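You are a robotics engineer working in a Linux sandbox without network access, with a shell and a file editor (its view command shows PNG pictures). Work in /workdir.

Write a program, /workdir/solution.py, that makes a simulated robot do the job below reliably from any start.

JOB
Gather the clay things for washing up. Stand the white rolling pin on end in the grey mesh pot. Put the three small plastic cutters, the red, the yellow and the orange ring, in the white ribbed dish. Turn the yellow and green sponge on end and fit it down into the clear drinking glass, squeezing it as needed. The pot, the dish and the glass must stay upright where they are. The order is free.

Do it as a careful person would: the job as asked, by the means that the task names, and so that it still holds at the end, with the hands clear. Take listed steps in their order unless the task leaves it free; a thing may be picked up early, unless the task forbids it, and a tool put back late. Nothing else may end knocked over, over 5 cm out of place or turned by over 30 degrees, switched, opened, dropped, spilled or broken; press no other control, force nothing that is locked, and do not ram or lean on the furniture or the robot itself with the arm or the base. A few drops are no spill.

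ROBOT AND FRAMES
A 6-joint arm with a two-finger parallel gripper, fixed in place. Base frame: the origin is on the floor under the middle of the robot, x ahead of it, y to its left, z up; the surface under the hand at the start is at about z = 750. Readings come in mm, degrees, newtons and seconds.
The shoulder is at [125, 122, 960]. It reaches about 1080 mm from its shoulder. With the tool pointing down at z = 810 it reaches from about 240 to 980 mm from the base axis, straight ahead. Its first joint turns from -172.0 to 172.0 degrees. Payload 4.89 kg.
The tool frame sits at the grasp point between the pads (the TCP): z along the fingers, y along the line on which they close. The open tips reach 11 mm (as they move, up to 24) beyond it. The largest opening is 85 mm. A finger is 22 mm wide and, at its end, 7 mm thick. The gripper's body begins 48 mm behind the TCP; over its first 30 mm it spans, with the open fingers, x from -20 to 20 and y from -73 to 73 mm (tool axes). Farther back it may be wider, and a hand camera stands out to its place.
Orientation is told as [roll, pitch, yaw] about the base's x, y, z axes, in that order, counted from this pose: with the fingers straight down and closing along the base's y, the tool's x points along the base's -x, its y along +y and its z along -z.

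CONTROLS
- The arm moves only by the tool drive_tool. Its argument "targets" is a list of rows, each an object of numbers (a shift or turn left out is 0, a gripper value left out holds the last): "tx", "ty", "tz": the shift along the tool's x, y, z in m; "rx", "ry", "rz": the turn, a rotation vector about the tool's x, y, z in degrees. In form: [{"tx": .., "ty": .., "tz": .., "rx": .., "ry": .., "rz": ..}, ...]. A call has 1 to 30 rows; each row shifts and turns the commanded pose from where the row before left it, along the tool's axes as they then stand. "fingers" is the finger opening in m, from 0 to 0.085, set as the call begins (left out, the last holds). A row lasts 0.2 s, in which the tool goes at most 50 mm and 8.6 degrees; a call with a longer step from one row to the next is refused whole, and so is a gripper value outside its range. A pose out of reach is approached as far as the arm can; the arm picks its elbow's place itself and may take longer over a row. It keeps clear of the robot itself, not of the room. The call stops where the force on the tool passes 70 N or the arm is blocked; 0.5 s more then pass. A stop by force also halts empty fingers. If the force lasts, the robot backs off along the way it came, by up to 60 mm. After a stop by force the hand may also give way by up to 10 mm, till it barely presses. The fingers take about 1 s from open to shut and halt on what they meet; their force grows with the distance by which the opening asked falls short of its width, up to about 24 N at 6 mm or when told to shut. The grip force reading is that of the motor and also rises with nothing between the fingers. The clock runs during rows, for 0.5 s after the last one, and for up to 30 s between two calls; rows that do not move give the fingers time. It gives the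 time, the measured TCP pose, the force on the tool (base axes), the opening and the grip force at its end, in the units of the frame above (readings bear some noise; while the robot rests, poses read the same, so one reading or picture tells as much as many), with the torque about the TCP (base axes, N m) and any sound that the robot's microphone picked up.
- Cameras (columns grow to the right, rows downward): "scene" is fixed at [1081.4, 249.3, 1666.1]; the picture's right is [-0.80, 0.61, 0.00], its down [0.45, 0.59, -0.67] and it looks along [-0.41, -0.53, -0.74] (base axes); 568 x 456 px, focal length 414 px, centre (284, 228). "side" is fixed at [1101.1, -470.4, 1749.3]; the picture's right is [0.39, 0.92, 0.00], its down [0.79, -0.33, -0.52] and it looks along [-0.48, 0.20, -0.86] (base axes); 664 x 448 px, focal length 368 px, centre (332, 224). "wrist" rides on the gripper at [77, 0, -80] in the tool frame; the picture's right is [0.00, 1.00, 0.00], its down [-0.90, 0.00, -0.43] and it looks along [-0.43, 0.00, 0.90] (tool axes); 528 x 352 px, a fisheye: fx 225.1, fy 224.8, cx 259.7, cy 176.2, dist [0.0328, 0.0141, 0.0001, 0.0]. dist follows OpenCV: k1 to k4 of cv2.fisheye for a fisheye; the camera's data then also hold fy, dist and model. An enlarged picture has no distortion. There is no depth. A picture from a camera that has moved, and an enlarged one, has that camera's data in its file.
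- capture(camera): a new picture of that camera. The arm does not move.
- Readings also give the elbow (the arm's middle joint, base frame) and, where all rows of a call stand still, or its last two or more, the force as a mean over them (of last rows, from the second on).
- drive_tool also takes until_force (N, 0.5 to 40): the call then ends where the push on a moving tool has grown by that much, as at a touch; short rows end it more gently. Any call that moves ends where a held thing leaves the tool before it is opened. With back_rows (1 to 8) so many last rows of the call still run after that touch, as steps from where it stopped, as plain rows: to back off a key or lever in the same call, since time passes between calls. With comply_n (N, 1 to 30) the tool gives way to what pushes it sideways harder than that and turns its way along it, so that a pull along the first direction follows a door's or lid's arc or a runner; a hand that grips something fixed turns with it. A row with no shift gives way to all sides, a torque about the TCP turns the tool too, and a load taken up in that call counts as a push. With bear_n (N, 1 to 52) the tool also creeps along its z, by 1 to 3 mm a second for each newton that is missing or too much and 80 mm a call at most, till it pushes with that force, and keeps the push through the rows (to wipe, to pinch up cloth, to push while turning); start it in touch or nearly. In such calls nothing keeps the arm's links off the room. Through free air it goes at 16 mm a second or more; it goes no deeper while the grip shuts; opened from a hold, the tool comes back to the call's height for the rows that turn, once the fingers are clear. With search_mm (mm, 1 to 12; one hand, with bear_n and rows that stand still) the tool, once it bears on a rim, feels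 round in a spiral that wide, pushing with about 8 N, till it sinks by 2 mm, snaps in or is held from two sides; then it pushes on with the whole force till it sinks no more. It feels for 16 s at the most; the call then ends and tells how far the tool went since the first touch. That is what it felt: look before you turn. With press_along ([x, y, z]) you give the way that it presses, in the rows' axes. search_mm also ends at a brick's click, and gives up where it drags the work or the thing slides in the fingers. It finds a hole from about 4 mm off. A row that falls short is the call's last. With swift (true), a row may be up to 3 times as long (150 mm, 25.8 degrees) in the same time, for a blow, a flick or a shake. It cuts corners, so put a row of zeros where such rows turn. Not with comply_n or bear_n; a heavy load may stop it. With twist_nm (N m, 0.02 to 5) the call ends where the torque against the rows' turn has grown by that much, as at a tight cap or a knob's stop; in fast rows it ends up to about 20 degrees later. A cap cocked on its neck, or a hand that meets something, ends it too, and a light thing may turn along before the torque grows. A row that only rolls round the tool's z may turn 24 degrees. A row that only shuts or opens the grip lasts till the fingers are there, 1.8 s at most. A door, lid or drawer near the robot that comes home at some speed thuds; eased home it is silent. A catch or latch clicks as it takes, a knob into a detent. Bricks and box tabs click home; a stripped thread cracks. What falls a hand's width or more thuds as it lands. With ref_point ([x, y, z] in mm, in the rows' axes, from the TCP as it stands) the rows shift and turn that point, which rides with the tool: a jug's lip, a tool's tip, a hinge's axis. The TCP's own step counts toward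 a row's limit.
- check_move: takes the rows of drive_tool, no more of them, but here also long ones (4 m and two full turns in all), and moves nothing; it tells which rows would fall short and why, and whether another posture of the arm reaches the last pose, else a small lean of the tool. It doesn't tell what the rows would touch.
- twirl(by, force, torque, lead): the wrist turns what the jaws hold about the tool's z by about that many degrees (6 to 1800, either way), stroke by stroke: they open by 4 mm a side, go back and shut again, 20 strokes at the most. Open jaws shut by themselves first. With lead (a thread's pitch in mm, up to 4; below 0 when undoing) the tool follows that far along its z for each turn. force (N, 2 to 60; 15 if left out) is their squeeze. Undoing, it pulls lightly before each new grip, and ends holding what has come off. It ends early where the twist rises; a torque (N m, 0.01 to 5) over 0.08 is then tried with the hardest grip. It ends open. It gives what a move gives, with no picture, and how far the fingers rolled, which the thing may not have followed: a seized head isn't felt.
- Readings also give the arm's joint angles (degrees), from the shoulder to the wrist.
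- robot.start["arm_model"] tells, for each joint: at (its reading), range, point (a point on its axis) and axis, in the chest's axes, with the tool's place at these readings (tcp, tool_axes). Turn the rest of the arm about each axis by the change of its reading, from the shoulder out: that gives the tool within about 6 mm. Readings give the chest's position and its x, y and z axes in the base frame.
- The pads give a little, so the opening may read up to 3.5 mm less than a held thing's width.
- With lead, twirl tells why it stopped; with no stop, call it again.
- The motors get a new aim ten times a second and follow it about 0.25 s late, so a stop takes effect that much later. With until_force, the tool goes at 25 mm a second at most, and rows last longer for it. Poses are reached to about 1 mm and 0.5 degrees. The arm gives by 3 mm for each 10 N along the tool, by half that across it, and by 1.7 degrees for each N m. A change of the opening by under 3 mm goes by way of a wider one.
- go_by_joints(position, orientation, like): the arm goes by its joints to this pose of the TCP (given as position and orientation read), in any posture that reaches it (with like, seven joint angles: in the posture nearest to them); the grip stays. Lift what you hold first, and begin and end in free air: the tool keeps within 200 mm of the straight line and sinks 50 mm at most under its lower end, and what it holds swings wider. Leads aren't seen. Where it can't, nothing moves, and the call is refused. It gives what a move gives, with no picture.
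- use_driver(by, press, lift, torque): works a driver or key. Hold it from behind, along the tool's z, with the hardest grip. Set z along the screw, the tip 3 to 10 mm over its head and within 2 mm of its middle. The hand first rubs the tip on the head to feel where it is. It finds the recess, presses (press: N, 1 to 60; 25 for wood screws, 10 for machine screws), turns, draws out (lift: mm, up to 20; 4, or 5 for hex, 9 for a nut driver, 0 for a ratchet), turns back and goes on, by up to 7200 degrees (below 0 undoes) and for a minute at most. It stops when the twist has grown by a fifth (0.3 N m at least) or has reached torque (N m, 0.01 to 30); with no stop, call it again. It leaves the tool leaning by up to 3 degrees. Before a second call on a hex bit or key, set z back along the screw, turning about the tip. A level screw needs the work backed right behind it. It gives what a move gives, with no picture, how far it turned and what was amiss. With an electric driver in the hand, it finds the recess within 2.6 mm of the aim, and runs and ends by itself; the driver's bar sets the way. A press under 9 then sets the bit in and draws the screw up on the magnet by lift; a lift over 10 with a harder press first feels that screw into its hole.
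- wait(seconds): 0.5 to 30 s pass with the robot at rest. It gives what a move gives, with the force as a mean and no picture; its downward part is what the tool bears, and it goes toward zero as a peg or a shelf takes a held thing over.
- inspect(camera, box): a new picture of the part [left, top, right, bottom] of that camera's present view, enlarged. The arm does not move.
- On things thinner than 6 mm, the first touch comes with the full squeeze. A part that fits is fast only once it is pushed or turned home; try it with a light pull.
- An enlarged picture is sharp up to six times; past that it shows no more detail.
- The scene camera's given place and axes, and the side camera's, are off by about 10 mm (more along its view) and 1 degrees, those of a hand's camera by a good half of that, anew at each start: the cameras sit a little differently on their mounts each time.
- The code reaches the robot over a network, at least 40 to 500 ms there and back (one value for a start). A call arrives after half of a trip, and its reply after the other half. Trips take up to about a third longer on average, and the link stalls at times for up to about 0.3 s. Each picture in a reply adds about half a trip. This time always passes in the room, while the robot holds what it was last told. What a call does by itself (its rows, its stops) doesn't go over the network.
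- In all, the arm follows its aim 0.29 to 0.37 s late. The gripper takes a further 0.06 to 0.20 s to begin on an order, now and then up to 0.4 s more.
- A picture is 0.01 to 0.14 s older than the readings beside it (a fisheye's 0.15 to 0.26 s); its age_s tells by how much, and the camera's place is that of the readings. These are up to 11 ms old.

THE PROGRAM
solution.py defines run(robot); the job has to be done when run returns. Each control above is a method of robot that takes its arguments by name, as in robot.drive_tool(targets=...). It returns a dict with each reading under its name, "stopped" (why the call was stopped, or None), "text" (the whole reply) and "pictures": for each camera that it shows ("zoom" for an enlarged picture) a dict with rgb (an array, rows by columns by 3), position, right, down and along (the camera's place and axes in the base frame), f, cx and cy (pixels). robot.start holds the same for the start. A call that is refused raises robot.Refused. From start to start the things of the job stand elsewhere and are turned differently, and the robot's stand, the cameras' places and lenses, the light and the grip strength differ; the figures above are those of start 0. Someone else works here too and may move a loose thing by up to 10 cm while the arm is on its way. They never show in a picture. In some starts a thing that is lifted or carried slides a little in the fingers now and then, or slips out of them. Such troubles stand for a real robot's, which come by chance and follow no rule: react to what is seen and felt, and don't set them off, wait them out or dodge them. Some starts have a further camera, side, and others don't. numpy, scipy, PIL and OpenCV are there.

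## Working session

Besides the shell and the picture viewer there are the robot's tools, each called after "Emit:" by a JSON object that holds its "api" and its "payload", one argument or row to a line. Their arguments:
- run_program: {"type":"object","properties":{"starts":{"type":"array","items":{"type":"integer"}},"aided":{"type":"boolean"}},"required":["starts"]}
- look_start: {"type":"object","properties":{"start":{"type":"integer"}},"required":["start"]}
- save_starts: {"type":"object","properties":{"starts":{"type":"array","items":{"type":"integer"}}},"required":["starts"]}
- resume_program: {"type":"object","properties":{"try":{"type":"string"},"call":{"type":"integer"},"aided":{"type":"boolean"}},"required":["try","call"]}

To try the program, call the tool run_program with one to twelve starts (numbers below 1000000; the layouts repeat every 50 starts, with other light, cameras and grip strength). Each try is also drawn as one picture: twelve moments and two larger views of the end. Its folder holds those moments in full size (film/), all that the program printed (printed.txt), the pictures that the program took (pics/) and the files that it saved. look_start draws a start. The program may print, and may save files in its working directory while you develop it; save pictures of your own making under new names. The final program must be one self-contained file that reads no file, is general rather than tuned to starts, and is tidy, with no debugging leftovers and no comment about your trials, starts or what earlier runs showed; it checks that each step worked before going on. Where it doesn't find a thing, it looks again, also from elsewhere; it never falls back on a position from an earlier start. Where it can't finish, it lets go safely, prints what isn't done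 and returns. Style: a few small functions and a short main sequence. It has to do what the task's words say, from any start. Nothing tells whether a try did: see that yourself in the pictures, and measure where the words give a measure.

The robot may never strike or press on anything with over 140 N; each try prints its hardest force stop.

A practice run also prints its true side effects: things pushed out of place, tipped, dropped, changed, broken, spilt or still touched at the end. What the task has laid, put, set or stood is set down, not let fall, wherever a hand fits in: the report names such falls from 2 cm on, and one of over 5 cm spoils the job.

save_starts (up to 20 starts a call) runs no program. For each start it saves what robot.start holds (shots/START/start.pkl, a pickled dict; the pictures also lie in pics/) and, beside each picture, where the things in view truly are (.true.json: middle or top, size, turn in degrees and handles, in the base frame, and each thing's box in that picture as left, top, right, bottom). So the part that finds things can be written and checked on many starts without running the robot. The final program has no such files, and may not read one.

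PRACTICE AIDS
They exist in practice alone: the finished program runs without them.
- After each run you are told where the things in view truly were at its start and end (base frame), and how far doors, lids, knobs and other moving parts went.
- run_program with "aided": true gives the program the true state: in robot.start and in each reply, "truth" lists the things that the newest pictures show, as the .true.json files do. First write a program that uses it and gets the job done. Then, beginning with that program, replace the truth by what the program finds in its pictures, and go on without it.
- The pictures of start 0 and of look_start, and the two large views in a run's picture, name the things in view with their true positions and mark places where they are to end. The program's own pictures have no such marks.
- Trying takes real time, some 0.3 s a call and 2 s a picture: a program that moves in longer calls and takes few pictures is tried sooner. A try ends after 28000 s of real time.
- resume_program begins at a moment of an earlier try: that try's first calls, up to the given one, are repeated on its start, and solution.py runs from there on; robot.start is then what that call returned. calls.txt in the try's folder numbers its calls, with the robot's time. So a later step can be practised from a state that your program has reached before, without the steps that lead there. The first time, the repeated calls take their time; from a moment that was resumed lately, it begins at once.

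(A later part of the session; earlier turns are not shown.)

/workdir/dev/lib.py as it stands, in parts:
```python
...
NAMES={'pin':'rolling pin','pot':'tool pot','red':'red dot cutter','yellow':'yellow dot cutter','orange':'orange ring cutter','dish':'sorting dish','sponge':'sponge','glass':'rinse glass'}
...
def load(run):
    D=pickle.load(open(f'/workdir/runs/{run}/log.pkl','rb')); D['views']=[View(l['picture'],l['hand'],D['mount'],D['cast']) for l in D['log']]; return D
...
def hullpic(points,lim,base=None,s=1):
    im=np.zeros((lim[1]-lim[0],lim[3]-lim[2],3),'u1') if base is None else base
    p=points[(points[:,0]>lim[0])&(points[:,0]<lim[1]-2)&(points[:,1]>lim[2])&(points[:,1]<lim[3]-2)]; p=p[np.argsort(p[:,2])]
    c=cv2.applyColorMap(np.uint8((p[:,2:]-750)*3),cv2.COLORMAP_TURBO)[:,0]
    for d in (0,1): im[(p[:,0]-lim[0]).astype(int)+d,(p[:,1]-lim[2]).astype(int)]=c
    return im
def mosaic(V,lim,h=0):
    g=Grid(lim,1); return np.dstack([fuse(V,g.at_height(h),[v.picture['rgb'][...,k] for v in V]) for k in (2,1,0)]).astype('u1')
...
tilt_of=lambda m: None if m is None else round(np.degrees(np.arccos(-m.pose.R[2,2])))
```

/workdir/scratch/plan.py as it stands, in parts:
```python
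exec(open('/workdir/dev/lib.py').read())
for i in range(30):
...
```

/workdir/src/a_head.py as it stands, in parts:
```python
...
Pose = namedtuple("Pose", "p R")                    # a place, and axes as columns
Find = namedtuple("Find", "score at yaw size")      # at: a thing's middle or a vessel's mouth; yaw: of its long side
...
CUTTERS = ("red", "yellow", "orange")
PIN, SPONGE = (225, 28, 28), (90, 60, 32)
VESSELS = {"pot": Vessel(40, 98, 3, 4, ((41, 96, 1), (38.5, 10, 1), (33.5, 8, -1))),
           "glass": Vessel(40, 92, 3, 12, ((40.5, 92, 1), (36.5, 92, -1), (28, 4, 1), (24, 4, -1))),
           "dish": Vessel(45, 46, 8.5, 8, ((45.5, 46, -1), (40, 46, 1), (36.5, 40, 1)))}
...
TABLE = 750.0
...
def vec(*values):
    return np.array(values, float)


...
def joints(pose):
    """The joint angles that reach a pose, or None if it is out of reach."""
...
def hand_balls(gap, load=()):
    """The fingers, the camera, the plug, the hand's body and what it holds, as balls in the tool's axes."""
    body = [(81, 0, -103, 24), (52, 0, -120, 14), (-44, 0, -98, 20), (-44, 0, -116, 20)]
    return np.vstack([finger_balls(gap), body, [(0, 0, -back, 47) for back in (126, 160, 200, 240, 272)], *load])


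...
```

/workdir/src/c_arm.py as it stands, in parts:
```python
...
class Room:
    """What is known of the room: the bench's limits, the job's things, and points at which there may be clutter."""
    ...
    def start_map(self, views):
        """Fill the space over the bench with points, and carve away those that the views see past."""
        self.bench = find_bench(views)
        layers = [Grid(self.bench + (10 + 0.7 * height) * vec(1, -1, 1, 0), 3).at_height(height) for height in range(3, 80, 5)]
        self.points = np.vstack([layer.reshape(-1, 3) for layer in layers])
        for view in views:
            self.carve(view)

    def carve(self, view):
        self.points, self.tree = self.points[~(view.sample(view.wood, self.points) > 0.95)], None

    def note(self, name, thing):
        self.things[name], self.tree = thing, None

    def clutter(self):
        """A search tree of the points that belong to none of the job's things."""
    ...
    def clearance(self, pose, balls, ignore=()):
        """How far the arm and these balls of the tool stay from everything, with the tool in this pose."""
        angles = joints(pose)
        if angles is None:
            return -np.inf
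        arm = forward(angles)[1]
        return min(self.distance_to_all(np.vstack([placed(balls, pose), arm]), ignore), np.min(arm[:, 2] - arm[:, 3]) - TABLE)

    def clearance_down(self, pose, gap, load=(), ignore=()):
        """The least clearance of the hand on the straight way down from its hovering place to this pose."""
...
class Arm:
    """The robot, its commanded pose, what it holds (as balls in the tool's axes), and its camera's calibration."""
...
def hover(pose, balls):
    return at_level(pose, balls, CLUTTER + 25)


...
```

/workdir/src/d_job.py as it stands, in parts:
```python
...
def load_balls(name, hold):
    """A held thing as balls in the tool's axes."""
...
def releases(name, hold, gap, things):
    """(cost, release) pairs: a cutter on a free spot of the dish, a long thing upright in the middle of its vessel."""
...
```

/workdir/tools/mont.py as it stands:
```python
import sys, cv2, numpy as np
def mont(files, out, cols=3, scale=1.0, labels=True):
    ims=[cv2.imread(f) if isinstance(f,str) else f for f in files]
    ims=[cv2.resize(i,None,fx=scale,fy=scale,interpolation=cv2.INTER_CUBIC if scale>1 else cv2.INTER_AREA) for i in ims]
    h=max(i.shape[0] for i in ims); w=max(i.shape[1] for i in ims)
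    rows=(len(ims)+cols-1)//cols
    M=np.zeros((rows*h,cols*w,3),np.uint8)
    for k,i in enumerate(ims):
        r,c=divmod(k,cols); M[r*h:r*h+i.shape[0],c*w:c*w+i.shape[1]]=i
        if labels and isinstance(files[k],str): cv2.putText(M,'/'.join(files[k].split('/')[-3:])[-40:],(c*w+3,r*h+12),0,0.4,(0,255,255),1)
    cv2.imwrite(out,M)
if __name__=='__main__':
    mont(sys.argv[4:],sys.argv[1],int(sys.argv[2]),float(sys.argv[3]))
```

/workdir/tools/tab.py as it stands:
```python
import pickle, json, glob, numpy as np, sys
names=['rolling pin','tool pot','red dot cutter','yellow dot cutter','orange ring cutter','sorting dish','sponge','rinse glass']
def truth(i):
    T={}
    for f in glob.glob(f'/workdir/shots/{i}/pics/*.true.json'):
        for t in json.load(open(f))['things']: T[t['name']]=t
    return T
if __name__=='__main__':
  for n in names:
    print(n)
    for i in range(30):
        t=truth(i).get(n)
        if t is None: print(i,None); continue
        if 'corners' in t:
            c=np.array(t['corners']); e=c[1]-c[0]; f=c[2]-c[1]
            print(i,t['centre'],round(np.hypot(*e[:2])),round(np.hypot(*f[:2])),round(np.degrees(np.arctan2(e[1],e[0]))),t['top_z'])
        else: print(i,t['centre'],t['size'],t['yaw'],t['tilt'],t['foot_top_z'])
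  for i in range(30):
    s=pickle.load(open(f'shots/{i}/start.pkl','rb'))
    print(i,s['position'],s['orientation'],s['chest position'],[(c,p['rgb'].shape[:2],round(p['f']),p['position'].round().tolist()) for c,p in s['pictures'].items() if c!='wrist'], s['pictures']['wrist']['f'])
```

View /workdir/runs/017_start15/film.png

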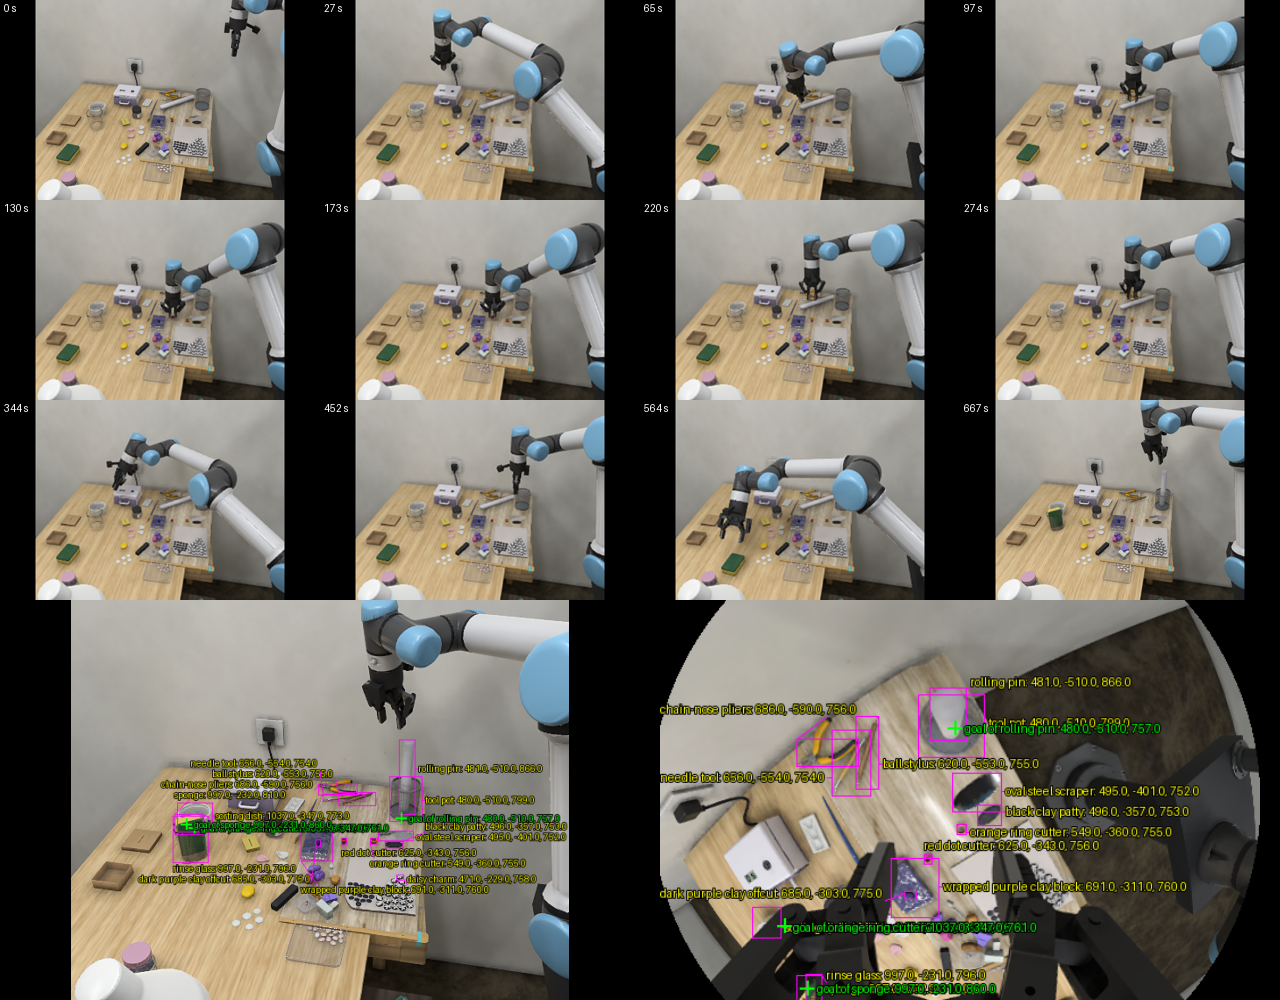

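```bash
cd /workdir && cat scratch/plan.py; cat >> dev/lib.py <<'EOF'
def replay(run,upto=None):
    """Arm with the Room as the run had it after view number upto (things from the truth)."""
    D=load(run); V=D['views']; r=Room(); r.start_map(V[1:9])
    for v,l in list(zip(V,D['log']))[9:]:
        if upto is not None and l['n']>upto: break
        if 'dist' in v.picture: r.carve(v)
        last=l
    T=last['truth']
    for n in VESSELS: r.note(n,Find(1,vec(*T[NAMES[n]]['centre'][:2],TABLE+VESSELS[n].height),0,None))
    sp=T['sponge']; c=np.array(sp['corners']); e=max((c[1]-c[0],c[2]-c[1]),key=np.linalg.norm)
    r.note('sponge',Find(1,vec(*sp['centre']),np.degrees(np.arctan2(e[1],e[0]))%180,SPONGE))
    r.note('pin',Find(1,vec(*T['rolling pin']['centre']),41,PIN))
    for n,s in (('red',(18,14,13)),('yellow',(16,14,13)),('orange',(18,18,13))):
        if NAMES[n] in T: r.note(n,Find(1,vec(*T[NAMES[n]]['centre'][:2],757),0,s))
    a=Arm(Fake,r); a.D=D; return a
EOF
cat > scratch/t1.py <<'EOF'
exec(open('/workdir/dev/lib.py').read())
a=replay('017_start15',38); r=a.room
hold=Pose(vec(0,0,22),np.eye(3)); load=load_balls('red',hold)
res=[]
for cost,m in releases('red',hold,13,r.things):
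    j=joints(m.pose); top=hover(m.pose,hand_balls(m.gap,load))
    if j is not None: res.append((r.clearance_down(m.pose,m.gap,load,['red',*CUTTERS]),tilt_of(m),np.round(m.pose.p),np.round(m.pose.R[:,2],2),np.round(j),joints(top) is not None, r.clearance(m.pose,hand_balls(m.gap),CUTTERS)))
for x in sorted(res,key=lambda x:-x[0])[:12]: print(x)
print(len(res))
EOF
timeout 300 python3 scratch/t1.py
```

```text
exec(open('/workdir/dev/lib.py').read())
for i in range(30):
    a=fake(i); r=a.room; t=time.time(); o=[i]
    for n in ('sponge','pin'):
        g=plan_grasp(a,n,r.things[n]); o+=[n,tilt_of(g)]
        if g:
            rel=plan_release(a,n,g.hold,30); o+=[round(r.clearance_down(g.pose,g.gap,ignore=[n])),round(r.clearance_down(rel.pose,rel.gap,load_balls(n,g.hold),[n]))]
        elif n=='sponge': d=plan_drag(a); o+=['DRAG',None if d is None else d.round()]
    o+=['press',tilt_of(plan_press(a,'glass',96))]
    print(*o,f'{time.time()-t:.0f}s',flush=True)
(np.float64(-8.626656973673036), 40, array([1036., -346.,  784.]), array([ 0.56, -0.32, -0.77]), array([-26.,  82.,  25., 147.,  92.,   3.]), True, np.float64(-8.626656973673036))
(np.float64(-8.62665697367304), 40, array([1036., -347.,  784.]), array([ 0.64, -0.  , -0.77]), array([-32.,  83.,  23., 141.,  70., 155.]), True, np.float64(-8.62665697367304))
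(np.float64(-8.62665697367304), 40, array([1036., -347.,  784.]), array([ 0.64, -0.  , -0.77]), array([-32.,  83.,  23., 141.,  70., -25.]), True, np.float64(-8.62665697367304))
(np.float64(-9.263222875321908), 40, array([1014., -334.,  784.]), array([ 0.56, -0.32, -0.77]), array([-26.,  76.,  38., 154.,  92.,   3.]), True, np.float64(-9.263222875321908))
(np.float64(-9.263222875321958), 40, array([1011., -347.,  784.]), array([ 0.64, -0.  , -0.77]), array([-32.,  76.,  36., 148.,  70., 154.]), True, np.float64(-9.263222875321958))
(np.float64(-9.263222875321958), 40, array([1011., -347.,  784.]), array([ 0.64, -0.  , -0.77]), array([-32.,  76.,  36., 148.,  70., -26.]), True, np.float64(-9.263222875321958))
(np.float64(-13.409165599794546), 40, array([1023., -347.,  784.]), array([ 0.64, -0.  , -0.77]), array([-32.,  79.,  30., 145.,  70., 154.]), True, np.float64(-13.409165599794546))
(np.float64(-13.409165599794546), 40, array([1023., -347.,  784.]), array([ 0.64, -0.  , -0.77]), array([-32.,  79.,  30., 145.,  70., -26.]), True, np.float64(-13.409165599794546))
(np.float64(-13.409165599794601), 40, array([1025., -340.,  784.]), array([ 0.56, -0.32, -0.77]), array([-26.,  79.,  32., 151.,  92.,   3.]), True, np.float64(-13.409165599794601))
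(-inf, 28, array([1015., -347.,  785.]), array([ 0.47, -0.  , -0.88]), array([-31.,  82.,  16., 123.,  76., 152.]), False, np.float64(-10.748495115249773))
(-inf, 28, array([1015., -347.,  785.]), array([ 0.47, -0.  , -0.88]), array([-31.,  82.,  16., 123.,  76., -28.]), False, np.float64(-10.748495115249773))
(-inf, 28, array([1018., -336.,  785.]), array([ 0.41, -0.23, -0.88]), array([-27.,  81.,  20., 129.,  92.,   3.]), False, np.float64(-10.74849511524976))
12
```

```bash
cd /workdir && python3 - <<'EOF'
import sys; sys.path.insert(0,'tools')
from tab import truth
import numpy as np
for i in range(30):
    T=truth(i); off=np.array(T['rolling pin']['centre'])-[469,-459,764]
    f=lambda n: (np.array(T[n]['centre'][:2]).astype(int).tolist(), int(np.hypot(*(np.array(T[n]['centre'][:2])-(60,0))))) if n in T else None
    print(i,off[:2],'dish',f('sorting dish'),'glass',f('rinse glass'),'sponge',f('sponge'),'ring',f('orange ring cutter'),'pot',f('tool pot'))
EOF
```

```text
0 [0. 0.] dish ([993, -324], 987) glass ([850, -57], 792) sponge ([803, 84], 747) ring ([430, -331], 496) pot ([304, -512], 567)
1 [100.   0.] dish ([995, -110], 941) glass ([984, -267], 961) sponge ([904, 47], 845) ring None pot ([410, -449], 569)
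2 [100.  50.] dish ([930, -240], 902) glass ([889, 61], 831) sponge ([1004, -37], 944) ring ([447, -476], 613) pot ([430, -410], 552)
3 [100.  50.] dish ([998, -240], 968) glass ([886, -38], 826) sponge ([733, 131], 685) ring ([426, -350], 506) pot ([417, -424], 554)
4 [ 50. -50.] dish ([1028, -355], 1031) glass ([943, -130], 892) sponge ([736, 98], 683) ring ([481, -358], 552) pot ([360, -560], 635)
5 [   0. -200.] dish ([896, -247], 871) glass ([782, -210], 751) sponge ([946, -104], 892) ring ([412, -543], 647) pot ([330, -660], 713)
6 [0. 0.] dish ([950, -335], 950) glass ([744, 43], 685) sponge ([860, -34], 800) ring ([292, -279], 362) pot ([308, -440], 505)
7 [50. 50.] dish ([915, -150], 868) glass ([843, -13], 783) sponge ([691, 231], 671) ring ([471, -266], 489) pot ([359, -472], 558)
8 [ 50. -50.] dish ([927, -193], 888) glass ([792, -133], 743) sponge ([966, 215], 931) ring None pot ([359, -564], 638)
9 [100.  50.] dish ([913, -137], 863) glass ([708, 150], 665) sponge ([938, 94], 883) ring ([451, -475], 615) pot ([430, -410], 552)
10 [100. -50.] dish ([956, -369], 969) glass ([989, -209], 952) sponge ([699, 108], 648) ring ([414, -450], 572) pot ([410, -574], 672)
11 [50.  0.] dish ([856, -285], 845) glass ([833, -76], 776) sponge ([949, 153], 902) ring ([457, -278], 484) pot ([359, -480], 565)
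12 [150.   0.] dish ([1025, -77], 968) glass ([886, -47], 827) sponge ([1059, 67], 1001) ring ([541, -309], 571) pot ([469, -503], 648)
13 [50.  0.] dish ([984, -344], 985) glass ([827, -59], 769) sponge ([685, 135], 639) ring ([453, -293], 490) pot ([352, -437], 525)
14 [50.  0.] dish ([869, -311], 866) glass ([863, -64], 805) sponge ([957, 143], 908) ring ([357, -295], 418) pot ([380, -460], 560)
15 [150. -50.] dish ([1037, -347], 1036) glass ([997, -231], 965) sponge ([1040, -7], 980) ring ([547, -359], 605) pot ([480, -510], 660)
16 [100. -50.] dish ([939, -248], 913) glass ([985, 22], 925) sponge ([837, -85], 781) ring ([516, -375], 590) pot ([416, -520], 630)
17 [100.   0.] dish ([948, -192], 908) glass ([843, -30], 783) sponge ([965, 14], 905) ring ([540, -296], 563) pot ([414, -519], 628)
18 [100. -50.] dish ([932, -233], 902) glass ([984, -23], 924) sponge ([710, 112], 659) ring ([382, -447], 550) pot ([430, -510], 630)
19 [100. -50.] dish ([966, -97], 911) glass ([833, -174], 792) sponge ([731, 79], 675) ring ([504, -397], 595) pot ([430, -510], 630)
20 [50. 50.] dish ([957, -293], 943) glass ([873, 3], 813) sponge ([683, 195], 652) ring ([336, -284], 396) pot ([358, -398], 497)
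21 [150. -50.] dish ([972, -222], 938) glass ([965, 9], 905) sponge ([815, 44], 756) ring ([566, -335], 606) pot ([480, -510], 660)
22 [50.  0.] dish ([904, -242], 878) glass ([915, -60], 857) sponge ([750, 122], 700) ring ([359, -280], 409) pot ([369, -478], 569)
23 [50.  0.] dish ([915, -228], 884) glass ([912, -98], 857) sponge ([1014, 123], 961) ring ([480, -334], 536) pot ([363, -455], 546)
24 [150.   0.] dish ([1028, 7], 968) glass ([1045, -189], 1002) sponge ([920, 31], 860) ring ([558, -289], 575) pot ([480, -460], 622)
25 [100.   0.] dish ([984, -251], 957) glass ([1004, 54], 945) sponge ([1013, 209], 975) ring ([381, -295], 435) pot ([430, -460], 590)
26 [50.  0.] dish ([929, -296], 918) glass ([925, -104], 871) sponge ([953, 132], 902) ring ([452, -304], 496) pot ([356, -439], 529)
27 [  0. 100.] dish ([949, -224], 916) glass ([774, 43], 715) sponge ([931, 218], 897) ring ([446, -226], 447) pot ([308, -383], 456)
28 [150.  50.] dish ([1022, -10], 962) glass ([781, 168], 740) sponge ([1040, 306], 1026) ring ([578, -235], 568) pot ([469, -484], 633)
29 [50. 50.] dish ([925, -146], 877) glass ([887, 143], 839) sponge ([785, 95], 731) ring ([376, -339], 463) pot ([359, -427], 521)
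```

```bash
cd /workdir && grep -v "capture\|inspect" runs/017_start12/log.txt | cut -c1-190 | grep -n "plan_release\|!!\|put_away\|truth.*cutter \[10\|truth sponge\|plan_grasp sponge\|find sponge\|showing" | uniq -f1 | head -60
```

```text
7:      truth sponge [1059.0, 67.0, 766.0] None None 782.0
27:  >> find sponge = [Find(0.80 [1060.   68.  766.] y126 [90 60 32]) Find(0.54 [1044.   60.  780.] y126 [90 32 60]) Find(0.33 [1044.   76.  795.] y132 [60 32 90])]
52:  >> plan_release red = [Pose([1019.3  -75.5  784.5] z[ 0.26 -0.   -0.97] x[0.97 0.   0.26]) 19 Pose([ 0.  0. 22.] z[-1.  0.  0.] x[0. 0. 1.])]
56:      truth red dot cutter [1028.0, -76.0, 888.0] 4.0 15 [879.0, 897.0]
58:  >> plan_release red = [Pose([1019.8  -75.   784.5] z[ 0.26 -0.   -0.97] x[0.97 0.   0.26]) 18 Pose([ 0.  0. 22.] z[-1.  0.  0.] x[0. 0. 1.])]
62:      truth red dot cutter [1028.0, -75.0, 784.0] 4.0 15 [775.0, 792.0]
64:      truth red dot cutter [1028.0, -76.0, 766.0] 4.0 15 [757.0, 774.0]
66:      truth red dot cutter [1031.0, -76.0, 764.0] 4.0 0 [758.0, 771.0]
70:  >> showing red = 91.82
72:  >> put_away red = True
88:  >> plan_release yellow = [Pose([1018.8  -76.   784.5] z[ 0.26 -0.   -0.97] x[0.97 0.   0.26]) 18 Pose([ 0.  0. 22.] z[-1.  0.  0.] x[0. 0. 1.])]
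90:      truth yellow dot cutter [1026.0, -75.0, 886.0] 179.0 90 [878.0, 894.0]
92:  >> plan_release yellow = [Pose([1019.3  -75.5  784.5] z[ 0.26 -0.   -0.97] x[0.97 0.   0.26]) 18 Pose([ 0.  0. 22.] z[-1.  0.  0.] x[0. 0. 1.])]
96:      truth yellow dot cutter [1027.0, -77.0, 782.0] 179.0 90 [773.0, 790.0]
98:      truth yellow dot cutter [1027.0, -76.0, 778.0] 179.0 90 [770.0, 786.0]
103:  >> showing yellow = 142.99
105:  >> put_away yellow = True
121:  >> plan_release orange = [Pose([1018.3  -75.   784.5] z[ 0.26 -0.   -0.97] x[0.97 0.   0.26]) 22 Pose([ 0.  0. 22.] z[-1. -0.  0.] x[0. 0. 1.])]
123:      truth orange ring cutter [1024.0, -74.0, 884.0] -174.0 15 [876.0, 891.0]
125:  >> plan_release orange = [Pose([1020.3  -76.   784.5] z[ 0.26 -0.   -0.97] x[0.97 0.   0.26]) 22 Pose([ 0.  0. 22.] z[-1. -0.  0.] x[0. 0. 1.])]
129:      truth orange ring cutter [1026.0, -75.0, 788.0] -174.0 15 [781.0, 795.0]
131:      truth orange ring cutter [1027.0, -75.0, 886.0] -174.0 15 [879.0, 893.0]
143:  >> showing orange = 0.07
161:  >> plan_release orange = [Pose([1019.3  -75.5  784.5] z[ 0.26 -0.   -0.97] x[0.97 0.   0.26]) 22 Pose([ 0.  0. 22.] z[-1. -0.  0.] x[0. 0. 1.])]
165:      truth orange ring cutter [1028.0, -75.0, 887.0] 1.0 15 [880.0, 893.0]
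167:  >> plan_release orange = [Pose([1019.8  -75.   784.5] z[ 0.26 -0.   -0.97] x[0.97 0.   0.26]) 22 Pose([ 0.  0. 22.] z[-1. -0.  0.] x[0. 0. 1.])]
171:      truth orange ring cutter [1029.0, -76.0, 789.0] 1.0 15 [782.0, 796.0]
173:      truth orange ring cutter [1029.0, -75.0, 886.0] 1.0 14 [879.0, 893.0]
187:  >> showing orange = 0.13
204:  >> plan_release orange = [Pose([1018.8  -76.   784.5] z[ 0.26 -0.   -0.97] x[0.97 0.   0.26]) 23 Pose([ 0.  0. 22.] z[-1. -0.  0.] x[0. 0. 1.])]
208:      truth orange ring cutter [1027.0, -76.0, 886.0] -15.0 14 [879.0, 893.0]
210:  >> plan_release orange = [Pose([1019.3  -75.5  784.5] z[ 0.26 -0.   -0.97] x[0.97 0.   0.26]) 23 Pose([ 0.  0. 22.] z[-1. -0.  0.] x[0. 0. 1.])]
214:      truth orange ring cutter [1028.0, -76.0, 788.0] -15.0 14 [781.0, 796.0]
216:      truth orange ring cutter [1027.0, -74.0, 887.0] -15.0 14 [880.0, 894.0]
230:  >> showing orange = 0.00
247:  >> plan_release orange = [Pose([1019.8  -75.   784.5] z[ 0.26 -0.   -0.97] x[0.97 0.   0.26]) 23 Pose([ 0.  0. 22.] z[-1.  0.  0.] x[0. 0. 1.])]
249:      truth orange ring cutter [1012.0, -108.0, 892.0] 29.0 14 [885.0, 900.0]
251:      truth orange ring cutter [1028.0, -74.0, 885.0] 16.0 15 [878.0, 893.0]
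253:  >> plan_release orange = [Pose([1020.3  -74.5  784.5] z[ 0.26 -0.   -0.97] x[0.97 0.   0.26]) 23 Pose([ 0.  0. 22.] z[-1.  0.  0.] x[0. 0. 1.])]
257:      truth orange ring cutter [1029.0, -73.0, 789.0] 16.0 15 [781.0, 796.0]
259:      truth orange ring cutter [1029.0, -73.0, 886.0] -10.0 15 [879.0, 893.0]
273:  >> showing orange = 0.00
275:  >> put_away orange = False
277:  >> find sponge = [Find(0.91 [1059.    68.5  766. ] y128 [90 60 32]) Find(0.59 [1065.   76.  780.] y128 [90 32 60]) Find(0.56 [1066.5   58.   795. ] y38 [60 32 90])]
278:  >> plan_grasp sponge = None
281:  >> showing sponge = 0.00
284:  >> find sponge = [Find(0.91 [1059.5   67.5  766. ] y128 [90 60 32]) Find(0.59 [1046.   63.  780.] y128 [90 32 60]) Find(0.56 [1061.   54.  795.] y38 [60 32 90])]
285:  >> plan_grasp sponge = None
288:  >> showing sponge = 0.00
291:  >> find sponge = [Find(0.91 [1058.5   68.   766. ] y128 [90 60 32]) Find(0.59 [1063.    78.5  780. ] y128 [90 32 60]) Find(0.56 [1064.5   56.   795. ] y38 [60 32 90])]
292:  >> plan_grasp sponge = None
295:  >> plan_release sponge = [Pose([886.  -57.7 872. ] z[ 0.    0.91 -0.42] x[-0.   -0.42 -0.91]) 70 Pose([15.   0.  19.9] z[-0.42 -0.    0.91] x[ 0.91 -0.    0.42])]
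296:  >> plan_grasp sponge = [Pose([1012.    94.1  777.7] z[ 0.26 -0.33 -0.91] x[ 0.56 -0.71  0.42]) 76 Pose([15.   0.  19.9] z[-0.42 -0.    0.91] x[ 0.91 -0.    0.42])]
297:  >> plan_release sponge = [Pose([886.  -57.7 872. ] z[ 0.    0.91 -0.42] x[-0.   -0.42 -0.91]) 70 Pose([15.   0.  19.9] z[-0.42 -0.    0.91] x[ 0.91 -0.    0.42])]
298:  >> plan_grasp sponge = [Pose([1006.2   95.6  777.7] z[ 0.26 -0.33 -0.91] x[ 0.56 -0.71  0.42]) 76 Pose([15.   0.  19.9] z[-0.42 -0.    0.91] x[ 0.91 -0.    0.42])]
299:  >> plan_release sponge = [Pose([886.  -57.5 872. ] z[ 0.    0.87 -0.5 ] x[ 0.   -0.5  -0.87]) 70 Pose([13.3  0.  21. ] z[-0.5   0.    0.87] x[0.87 0.   0.5 ])]
300:  >> plan_release sponge = [Pose([886.  -57.7 872. ] z[ 0.    0.91 -0.42] x[-0.   -0.42 -0.91]) 70 Pose([15.   0.  19.9] z[-0.42 -0.    0.91] x[ 0.91 -0.    0.42])]
301:  >> plan_grasp sponge = [Pose([1010.9   85.3  777.7] z[ 0.26 -0.33 -0.91] x[ 0.56 -0.71  0.42]) 76 Pose([15.   0.  19.9] z[-0.42 -0.    0.91] x[ 0.91 -0.    0.42])]
302:  >> plan_release sponge = [Pose([886.  -57.5 872. ] z[ 0.    0.87 -0.5 ] x[ 0.   -0.5  -0.87]) 70 Pose([13.3  0.  21. ] z[-0.5   0.    0.87] x[0.87 0.   0.5 ])]
303:  >> plan_release sponge = [Pose([886.  -57.7 872. ] z[ 0.    0.91 -0.42] x[-0.   -0.42 -0.91]) 70 Pose([15.   0.  19.9] z[-0.42 -0.    0.91] x[ 0.91 -0.    0.42])]
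```

```bash
cd /workdir && cat > scratch/t1.py <<'EOF'
exec(open('/workdir/dev/lib.py').read())
ims=[]
for run,upto in (('017_start12',45),('017_start28',100),('017_start1',100)):
    a=replay(run,upto); r=a.room
    lim=(250,1300,-750,500)
    im=mosaic(a.D['views'][1:9],lim); im=hullpic(r.clutter().data,lim,im)
    ims.append(im)
cv2.imwrite('/workdir/scratch/h.png',np.hstack(ims[:2]))
cv2.imwrite('/workdir/scratch/h2.png',cv2.resize(ims[2][50:450,50:550],None,fx=2.5,fy=2.5))
EOF
timeout 300 python3 scratch/t1.py
```

```text
(no output)
```

View /workdir/scratch/h.png

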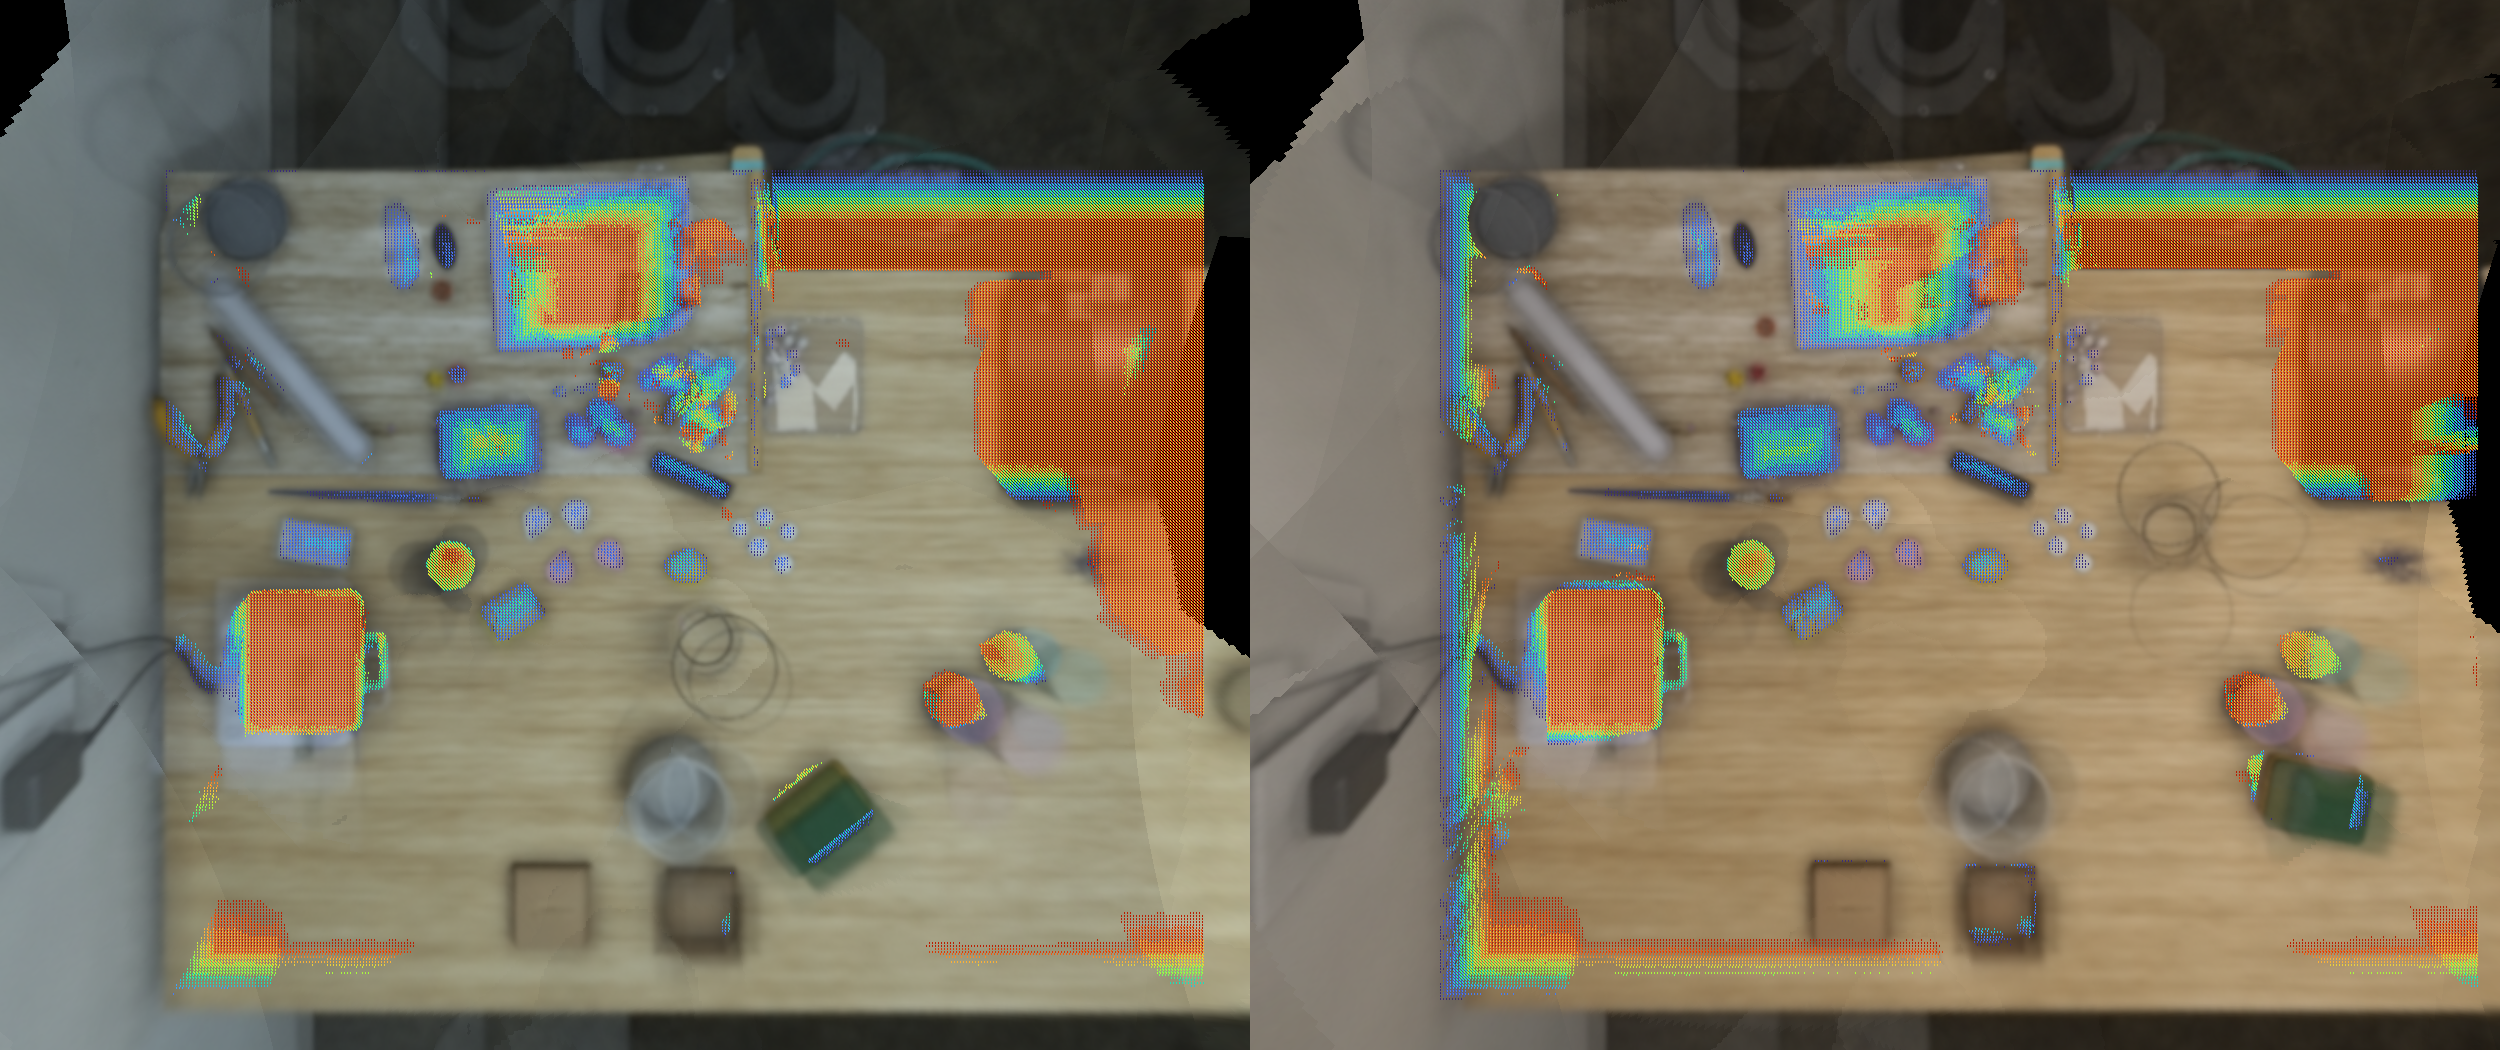

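View /workdir/scratch/h2.png

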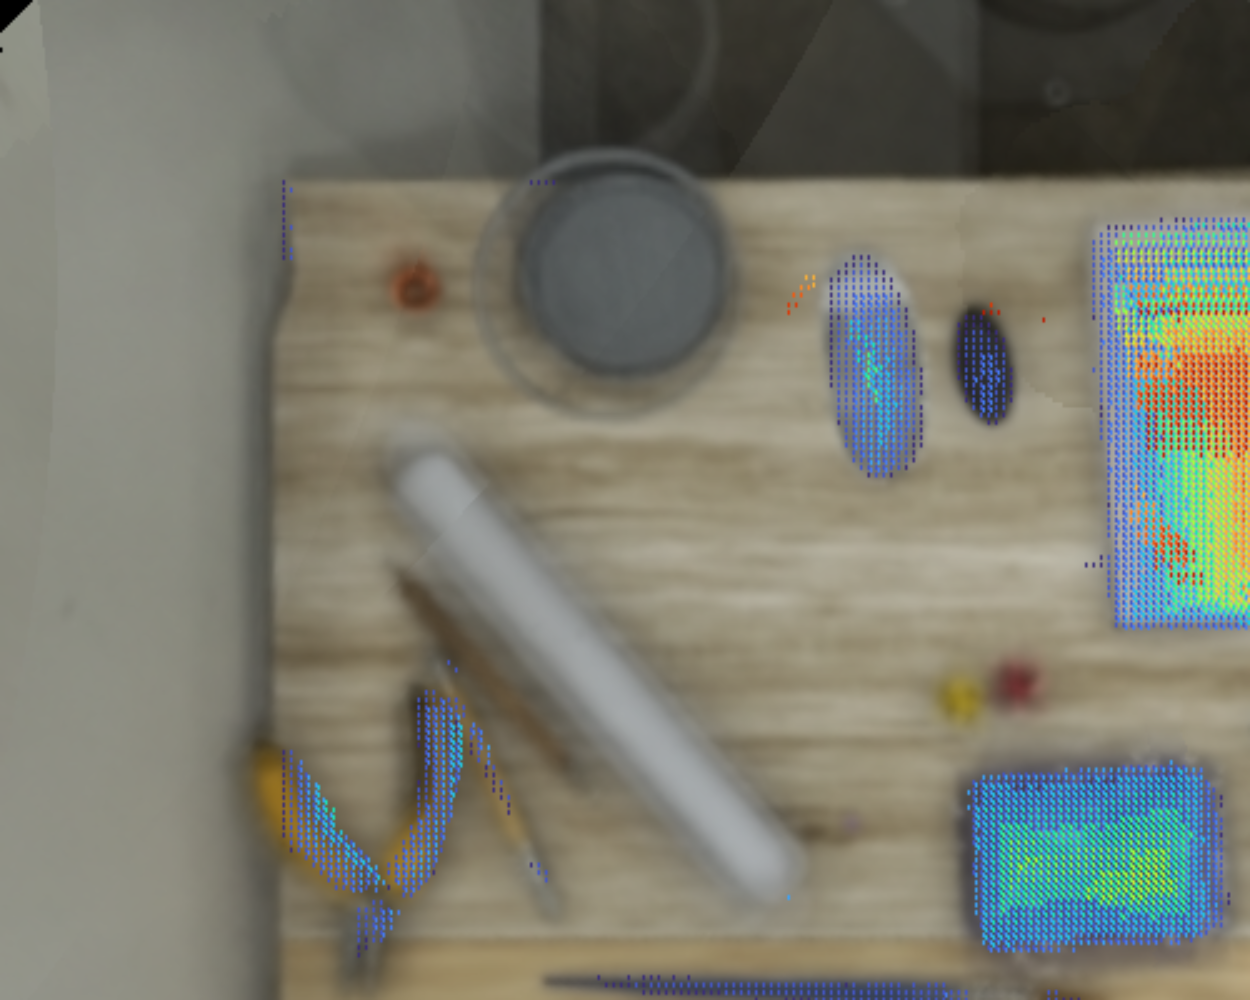

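```bash
cd /workdir && grep -n "truth yellow\|!!" runs/017_start15/log.txt | head -40; grep -v "capture\|inspect" runs/017_start15/log.txt | cut -c1-190 | awk '/^19[5-9] |^20[0-9] /{p=1} /^215 /{p=0} p' | head -50
```

```text
5:      truth yellow dot cutter [631.0, -366.0, 756.0] -105.0 90 [750.0, 763.0]
213:      truth yellow dot cutter [631.0, -366.0, 888.0] -157.0 89 [881.0, 895.0]
219:      truth yellow dot cutter [631.0, -366.0, 776.0] -158.0 89 [769.0, 782.0]
221:      truth yellow dot cutter [631.0, -366.0, 757.0] -158.0 89 [750.0, 763.0]
249:      truth yellow dot cutter [631.0, -366.0, 888.0] -94.0 89 [881.0, 894.0]
255:      truth yellow dot cutter [728.0, -369.0, 757.0] -58.0 79 [748.0, 766.0]
283:      truth yellow dot cutter [729.0, -369.0, 886.0] -46.0 85 [877.0, 895.0]
289:      truth yellow dot cutter [728.0, -368.0, 774.0] -46.0 85 [765.0, 783.0]
291:      truth yellow dot cutter [729.0, -369.0, 758.0] -46.0 85 [748.0, 767.0]
293:      truth yellow dot cutter [726.0, -367.0, 757.0] -46.0 81 [746.0, 767.0]
195 t379.1 cpu0.4 rows4 {'fingers': 0.027} [546.6, -359.6, 904.0] [0, 0, -105] F [-0.9, -0.5, -0.4] gap 26.8 0.0   
196 t384.0 cpu0.0 rows14 {'until_force': 5.5} [548.4, -359.7, 799.7] [0, 0, -105] F [-0.2, -0.1, 0.4] gap 26.8 0.1   
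197 t386.2 cpu0.0 rows7 {'until_force': 4} [547.2, -359.6, 779.0] [0, 0, -105] F [0.4, -0.7, 0.0] gap 26.8 0.0   
198 t387.6 cpu0.0 rows1 {'fingers': 0.0} [547.2, -359.6, 779.0] [0, 0, -105] F [-0.3, 0.6, 0.1] gap 16.8 30.1   
199 t390.1 cpu0.0 rows9  [547.3, -359.8, 911.0] [0, 0, -105] F [0.2, -0.6, 0.2] gap 16.8 30.1   
      truth orange ring cutter [547.0, -360.0, 887.0] -67.0 0 [882.0, 892.0]
  >> is_held orange = True
  >> plan_release orange = None
  >> is_held orange = True
200 t391.8 cpu0.1 rows4  [548.0, -359.6, 909.9] [0, 0, -105] F [-0.3, -0.4, -0.9] gap 16.8 29.6   
201 t397.1 cpu0.0 rows14 {'until_force': 4.5} [548.6, -359.1, 800.3] [0, 0, -105] F [0.7, -0.2, -0.7] gap 16.8 29.8   
      truth orange ring cutter [549.0, -359.0, 776.0] -67.0 0 [771.0, 781.0]
202 t399.7 cpu0.0 rows9 {'until_force': 3} [547.9, -358.9, 778.9] [0, 0, -105] F [-0.1, -0.3, -0.3] gap 16.8 29.5 stopped in row 9: the force on the tool changed by as much as was aske  
      truth orange ring cutter [548.0, -359.0, 755.0] -67.0 0 [750.0, 760.0]
203 t400.8 cpu0.0 rows1 {'fingers': 0.027} [547.9, -358.8, 778.9] [0, 0, -105] F [0.5, -0.4, 0.8] gap 26.5 0.0   
204 t403.4 cpu0.0 rows9  [546.8, -358.6, 903.7] [0, 0, -105] F [0.0, -1.4, 0.4] gap 26.5 0.0   
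205 t407.7 cpu0.3 rows16  [938.8, -404.8, 904.7] [0, 30, -150] F [0.4, 0.1, -0.5] gap 26.5 0.0   
  >> find dish = [Find(0.77 [1036.5 -348.   796. ] y0 None) Find(0.33 [ 913.5 -456.   796. ] y0 None) Find(0.23 [ 993.  -193.5  796. ] y0 None)]
  >> showing orange = 0.00
  >> is_in orange = False
208 t412.9 cpu0.5 rows17  [503.5, -436.7, 940.9] [0, 15, -120] F [-0.4, 0.2, 0.6] gap 26.5 0.1   
  >> find orange = [Find(0.69 [ 547.8 -359.1  757. ] y65 [19.  17.7 13. ]) Find(0.05 [ 623.5 -342.6  757. ] y70 [21.5 11.8 13. ])]
  >> find orange = [Find(0.86 [ 548.4 -360.   757. ] y45 [18.5 18.2 13. ])]
  >> plan_grasp orange = [Pose([ 548.4 -360.   779. ] z[ 0.  0. -1.] x[0.71 0.71 0.  ]) 27 Pose([ 0.  0. 22.] z[-1. -0.  0.] x[0. 0. 1.])]
212 t415.8 cpu0.4 rows5 {'fingers': 0.027} [549.0, -359.6, 903.3] [0, 0, -135] F [0.8, -0.3, 0.8] gap 26.5 0.0   
  >> find orange = [Find(0.95 [ 548.1 -359.6  757. ] y90 [19.5 18.  13. ]) Find(0.03 [ 623.9 -344.3  757. ] y85 [20.  13.2 13. ])]
  >> find orange = [Find(0.91 [ 548.1 -360.2  757. ] y45 [19.6 18.2 13. ])]
  >> plan_grasp orange = [Pose([ 548.1 -360.2  779. ] z[ 0.  0. -1.] x[0.71 0.71 0.  ]) 27 Pose([ 0.  0. 22.] z[-1. -0.  0.] x[0. 0. 1.])]
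216 t418.4 cpu0.4 rows4 {'fingers': 0.027} [550.1, -359.8, 904.0] [0, 0, -135] F [0.2, 0.4, 0.3] gap 26.5 0.1   
217 t423.4 cpu0.0 rows14 {'until_force': 5.5} [547.8, -360.1, 799.9] [0, 0, -135] F [0.2, 0.3, 0.2] gap 26.5 0.0   
218 t425.5 cpu0.0 rows7 {'until_force': 4} [547.9, -360.0, 778.5] [0, 0, -135] F [0.0, 0.1, 0.1] gap 26.5 0.0   
219 t426.9 cpu0.0 rows1 {'fingers': 0.0} [547.9, -360.1, 778.5] [0, 0, -135] F [-0.6, 0.0, -0.1] gap 17.4 29.8   
220 t429.4 cpu0.0 rows9  [549.1, -360.5, 911.3] [0, 0, -135] F [0.5, 0.9, -1.1] gap 17.4 29.5   
      truth orange ring cutter [550.0, -360.0, 888.0] -67.0 0 [883.0, 892.0]
  >> is_held orange = True
  >> plan_release orange = None
  >> is_held orange = True
221 t431.2 cpu0.1 rows4  [548.9, -360.4, 910.1] [0, 0, -135] F [-0.2, -0.2, -0.4] gap 17.4 29.9   
222 t436.4 cpu0.0 rows14 {'until_force': 4.5} [548.2, -359.0, 799.1] [0, 0, -135] F [-0.2, 0.0, -0.3] gap 16.9 29.4   
      truth orange ring cutter [549.0, -358.0, 775.0] -67.0 0 [771.0, 780.0]
223 t439.1 cpu0.0 rows9 {'until_force': 3} [548.0, -359.8, 778.4] [0, 0, -135] F [-0.3, 0.6, 0.7] gap 16.9 30.0 stopped in row 9: the force on the tool changed by as much as was aske  
      truth orange ring cutter [549.0, -359.0, 755.0] -67.0 0 [750.0, 760.0]
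224 t440.2 cpu0.0 rows1 {'fingers': 0.027} [548.0, -359.8, 778.4] [0, 0, -135] F [0.4, 0.9, -0.5] gap 27.0 0.1   
225 t442.8 cpu0.0 rows9  [547.8, -360.5, 903.8] [0, 0, -135] F [-0.1, -0.4, -0.1] gap 26.9 0.0   
226 t446.7 cpu0.3 rows14  [924.8, -349.1, 904.9] [0, 30, -180] F [-0.5, -0.2, 0.5] gap 26.7 0.3   
  >> find dish = [Find(0.78 [1035.5 -347.5  796. ] y0 None) Find(0.28 [1008.5 -200.5  796. ] y0 None) Find(0.25 [ 903.5 -346.   796. ] y0 None)]
  >> showing orange = 0.00
  >> is_in orange = False
229 t451.6 cpu0.4 rows16  [511.8, -359.8, 957.0] [0, 0, 180] F [0.4, 0.9, -0.9] gap 26.7 0.1   
  >> find orange = [Find(0.88 [ 548.2 -359.4  757. ] y0 [18. 18. 13.])]
```

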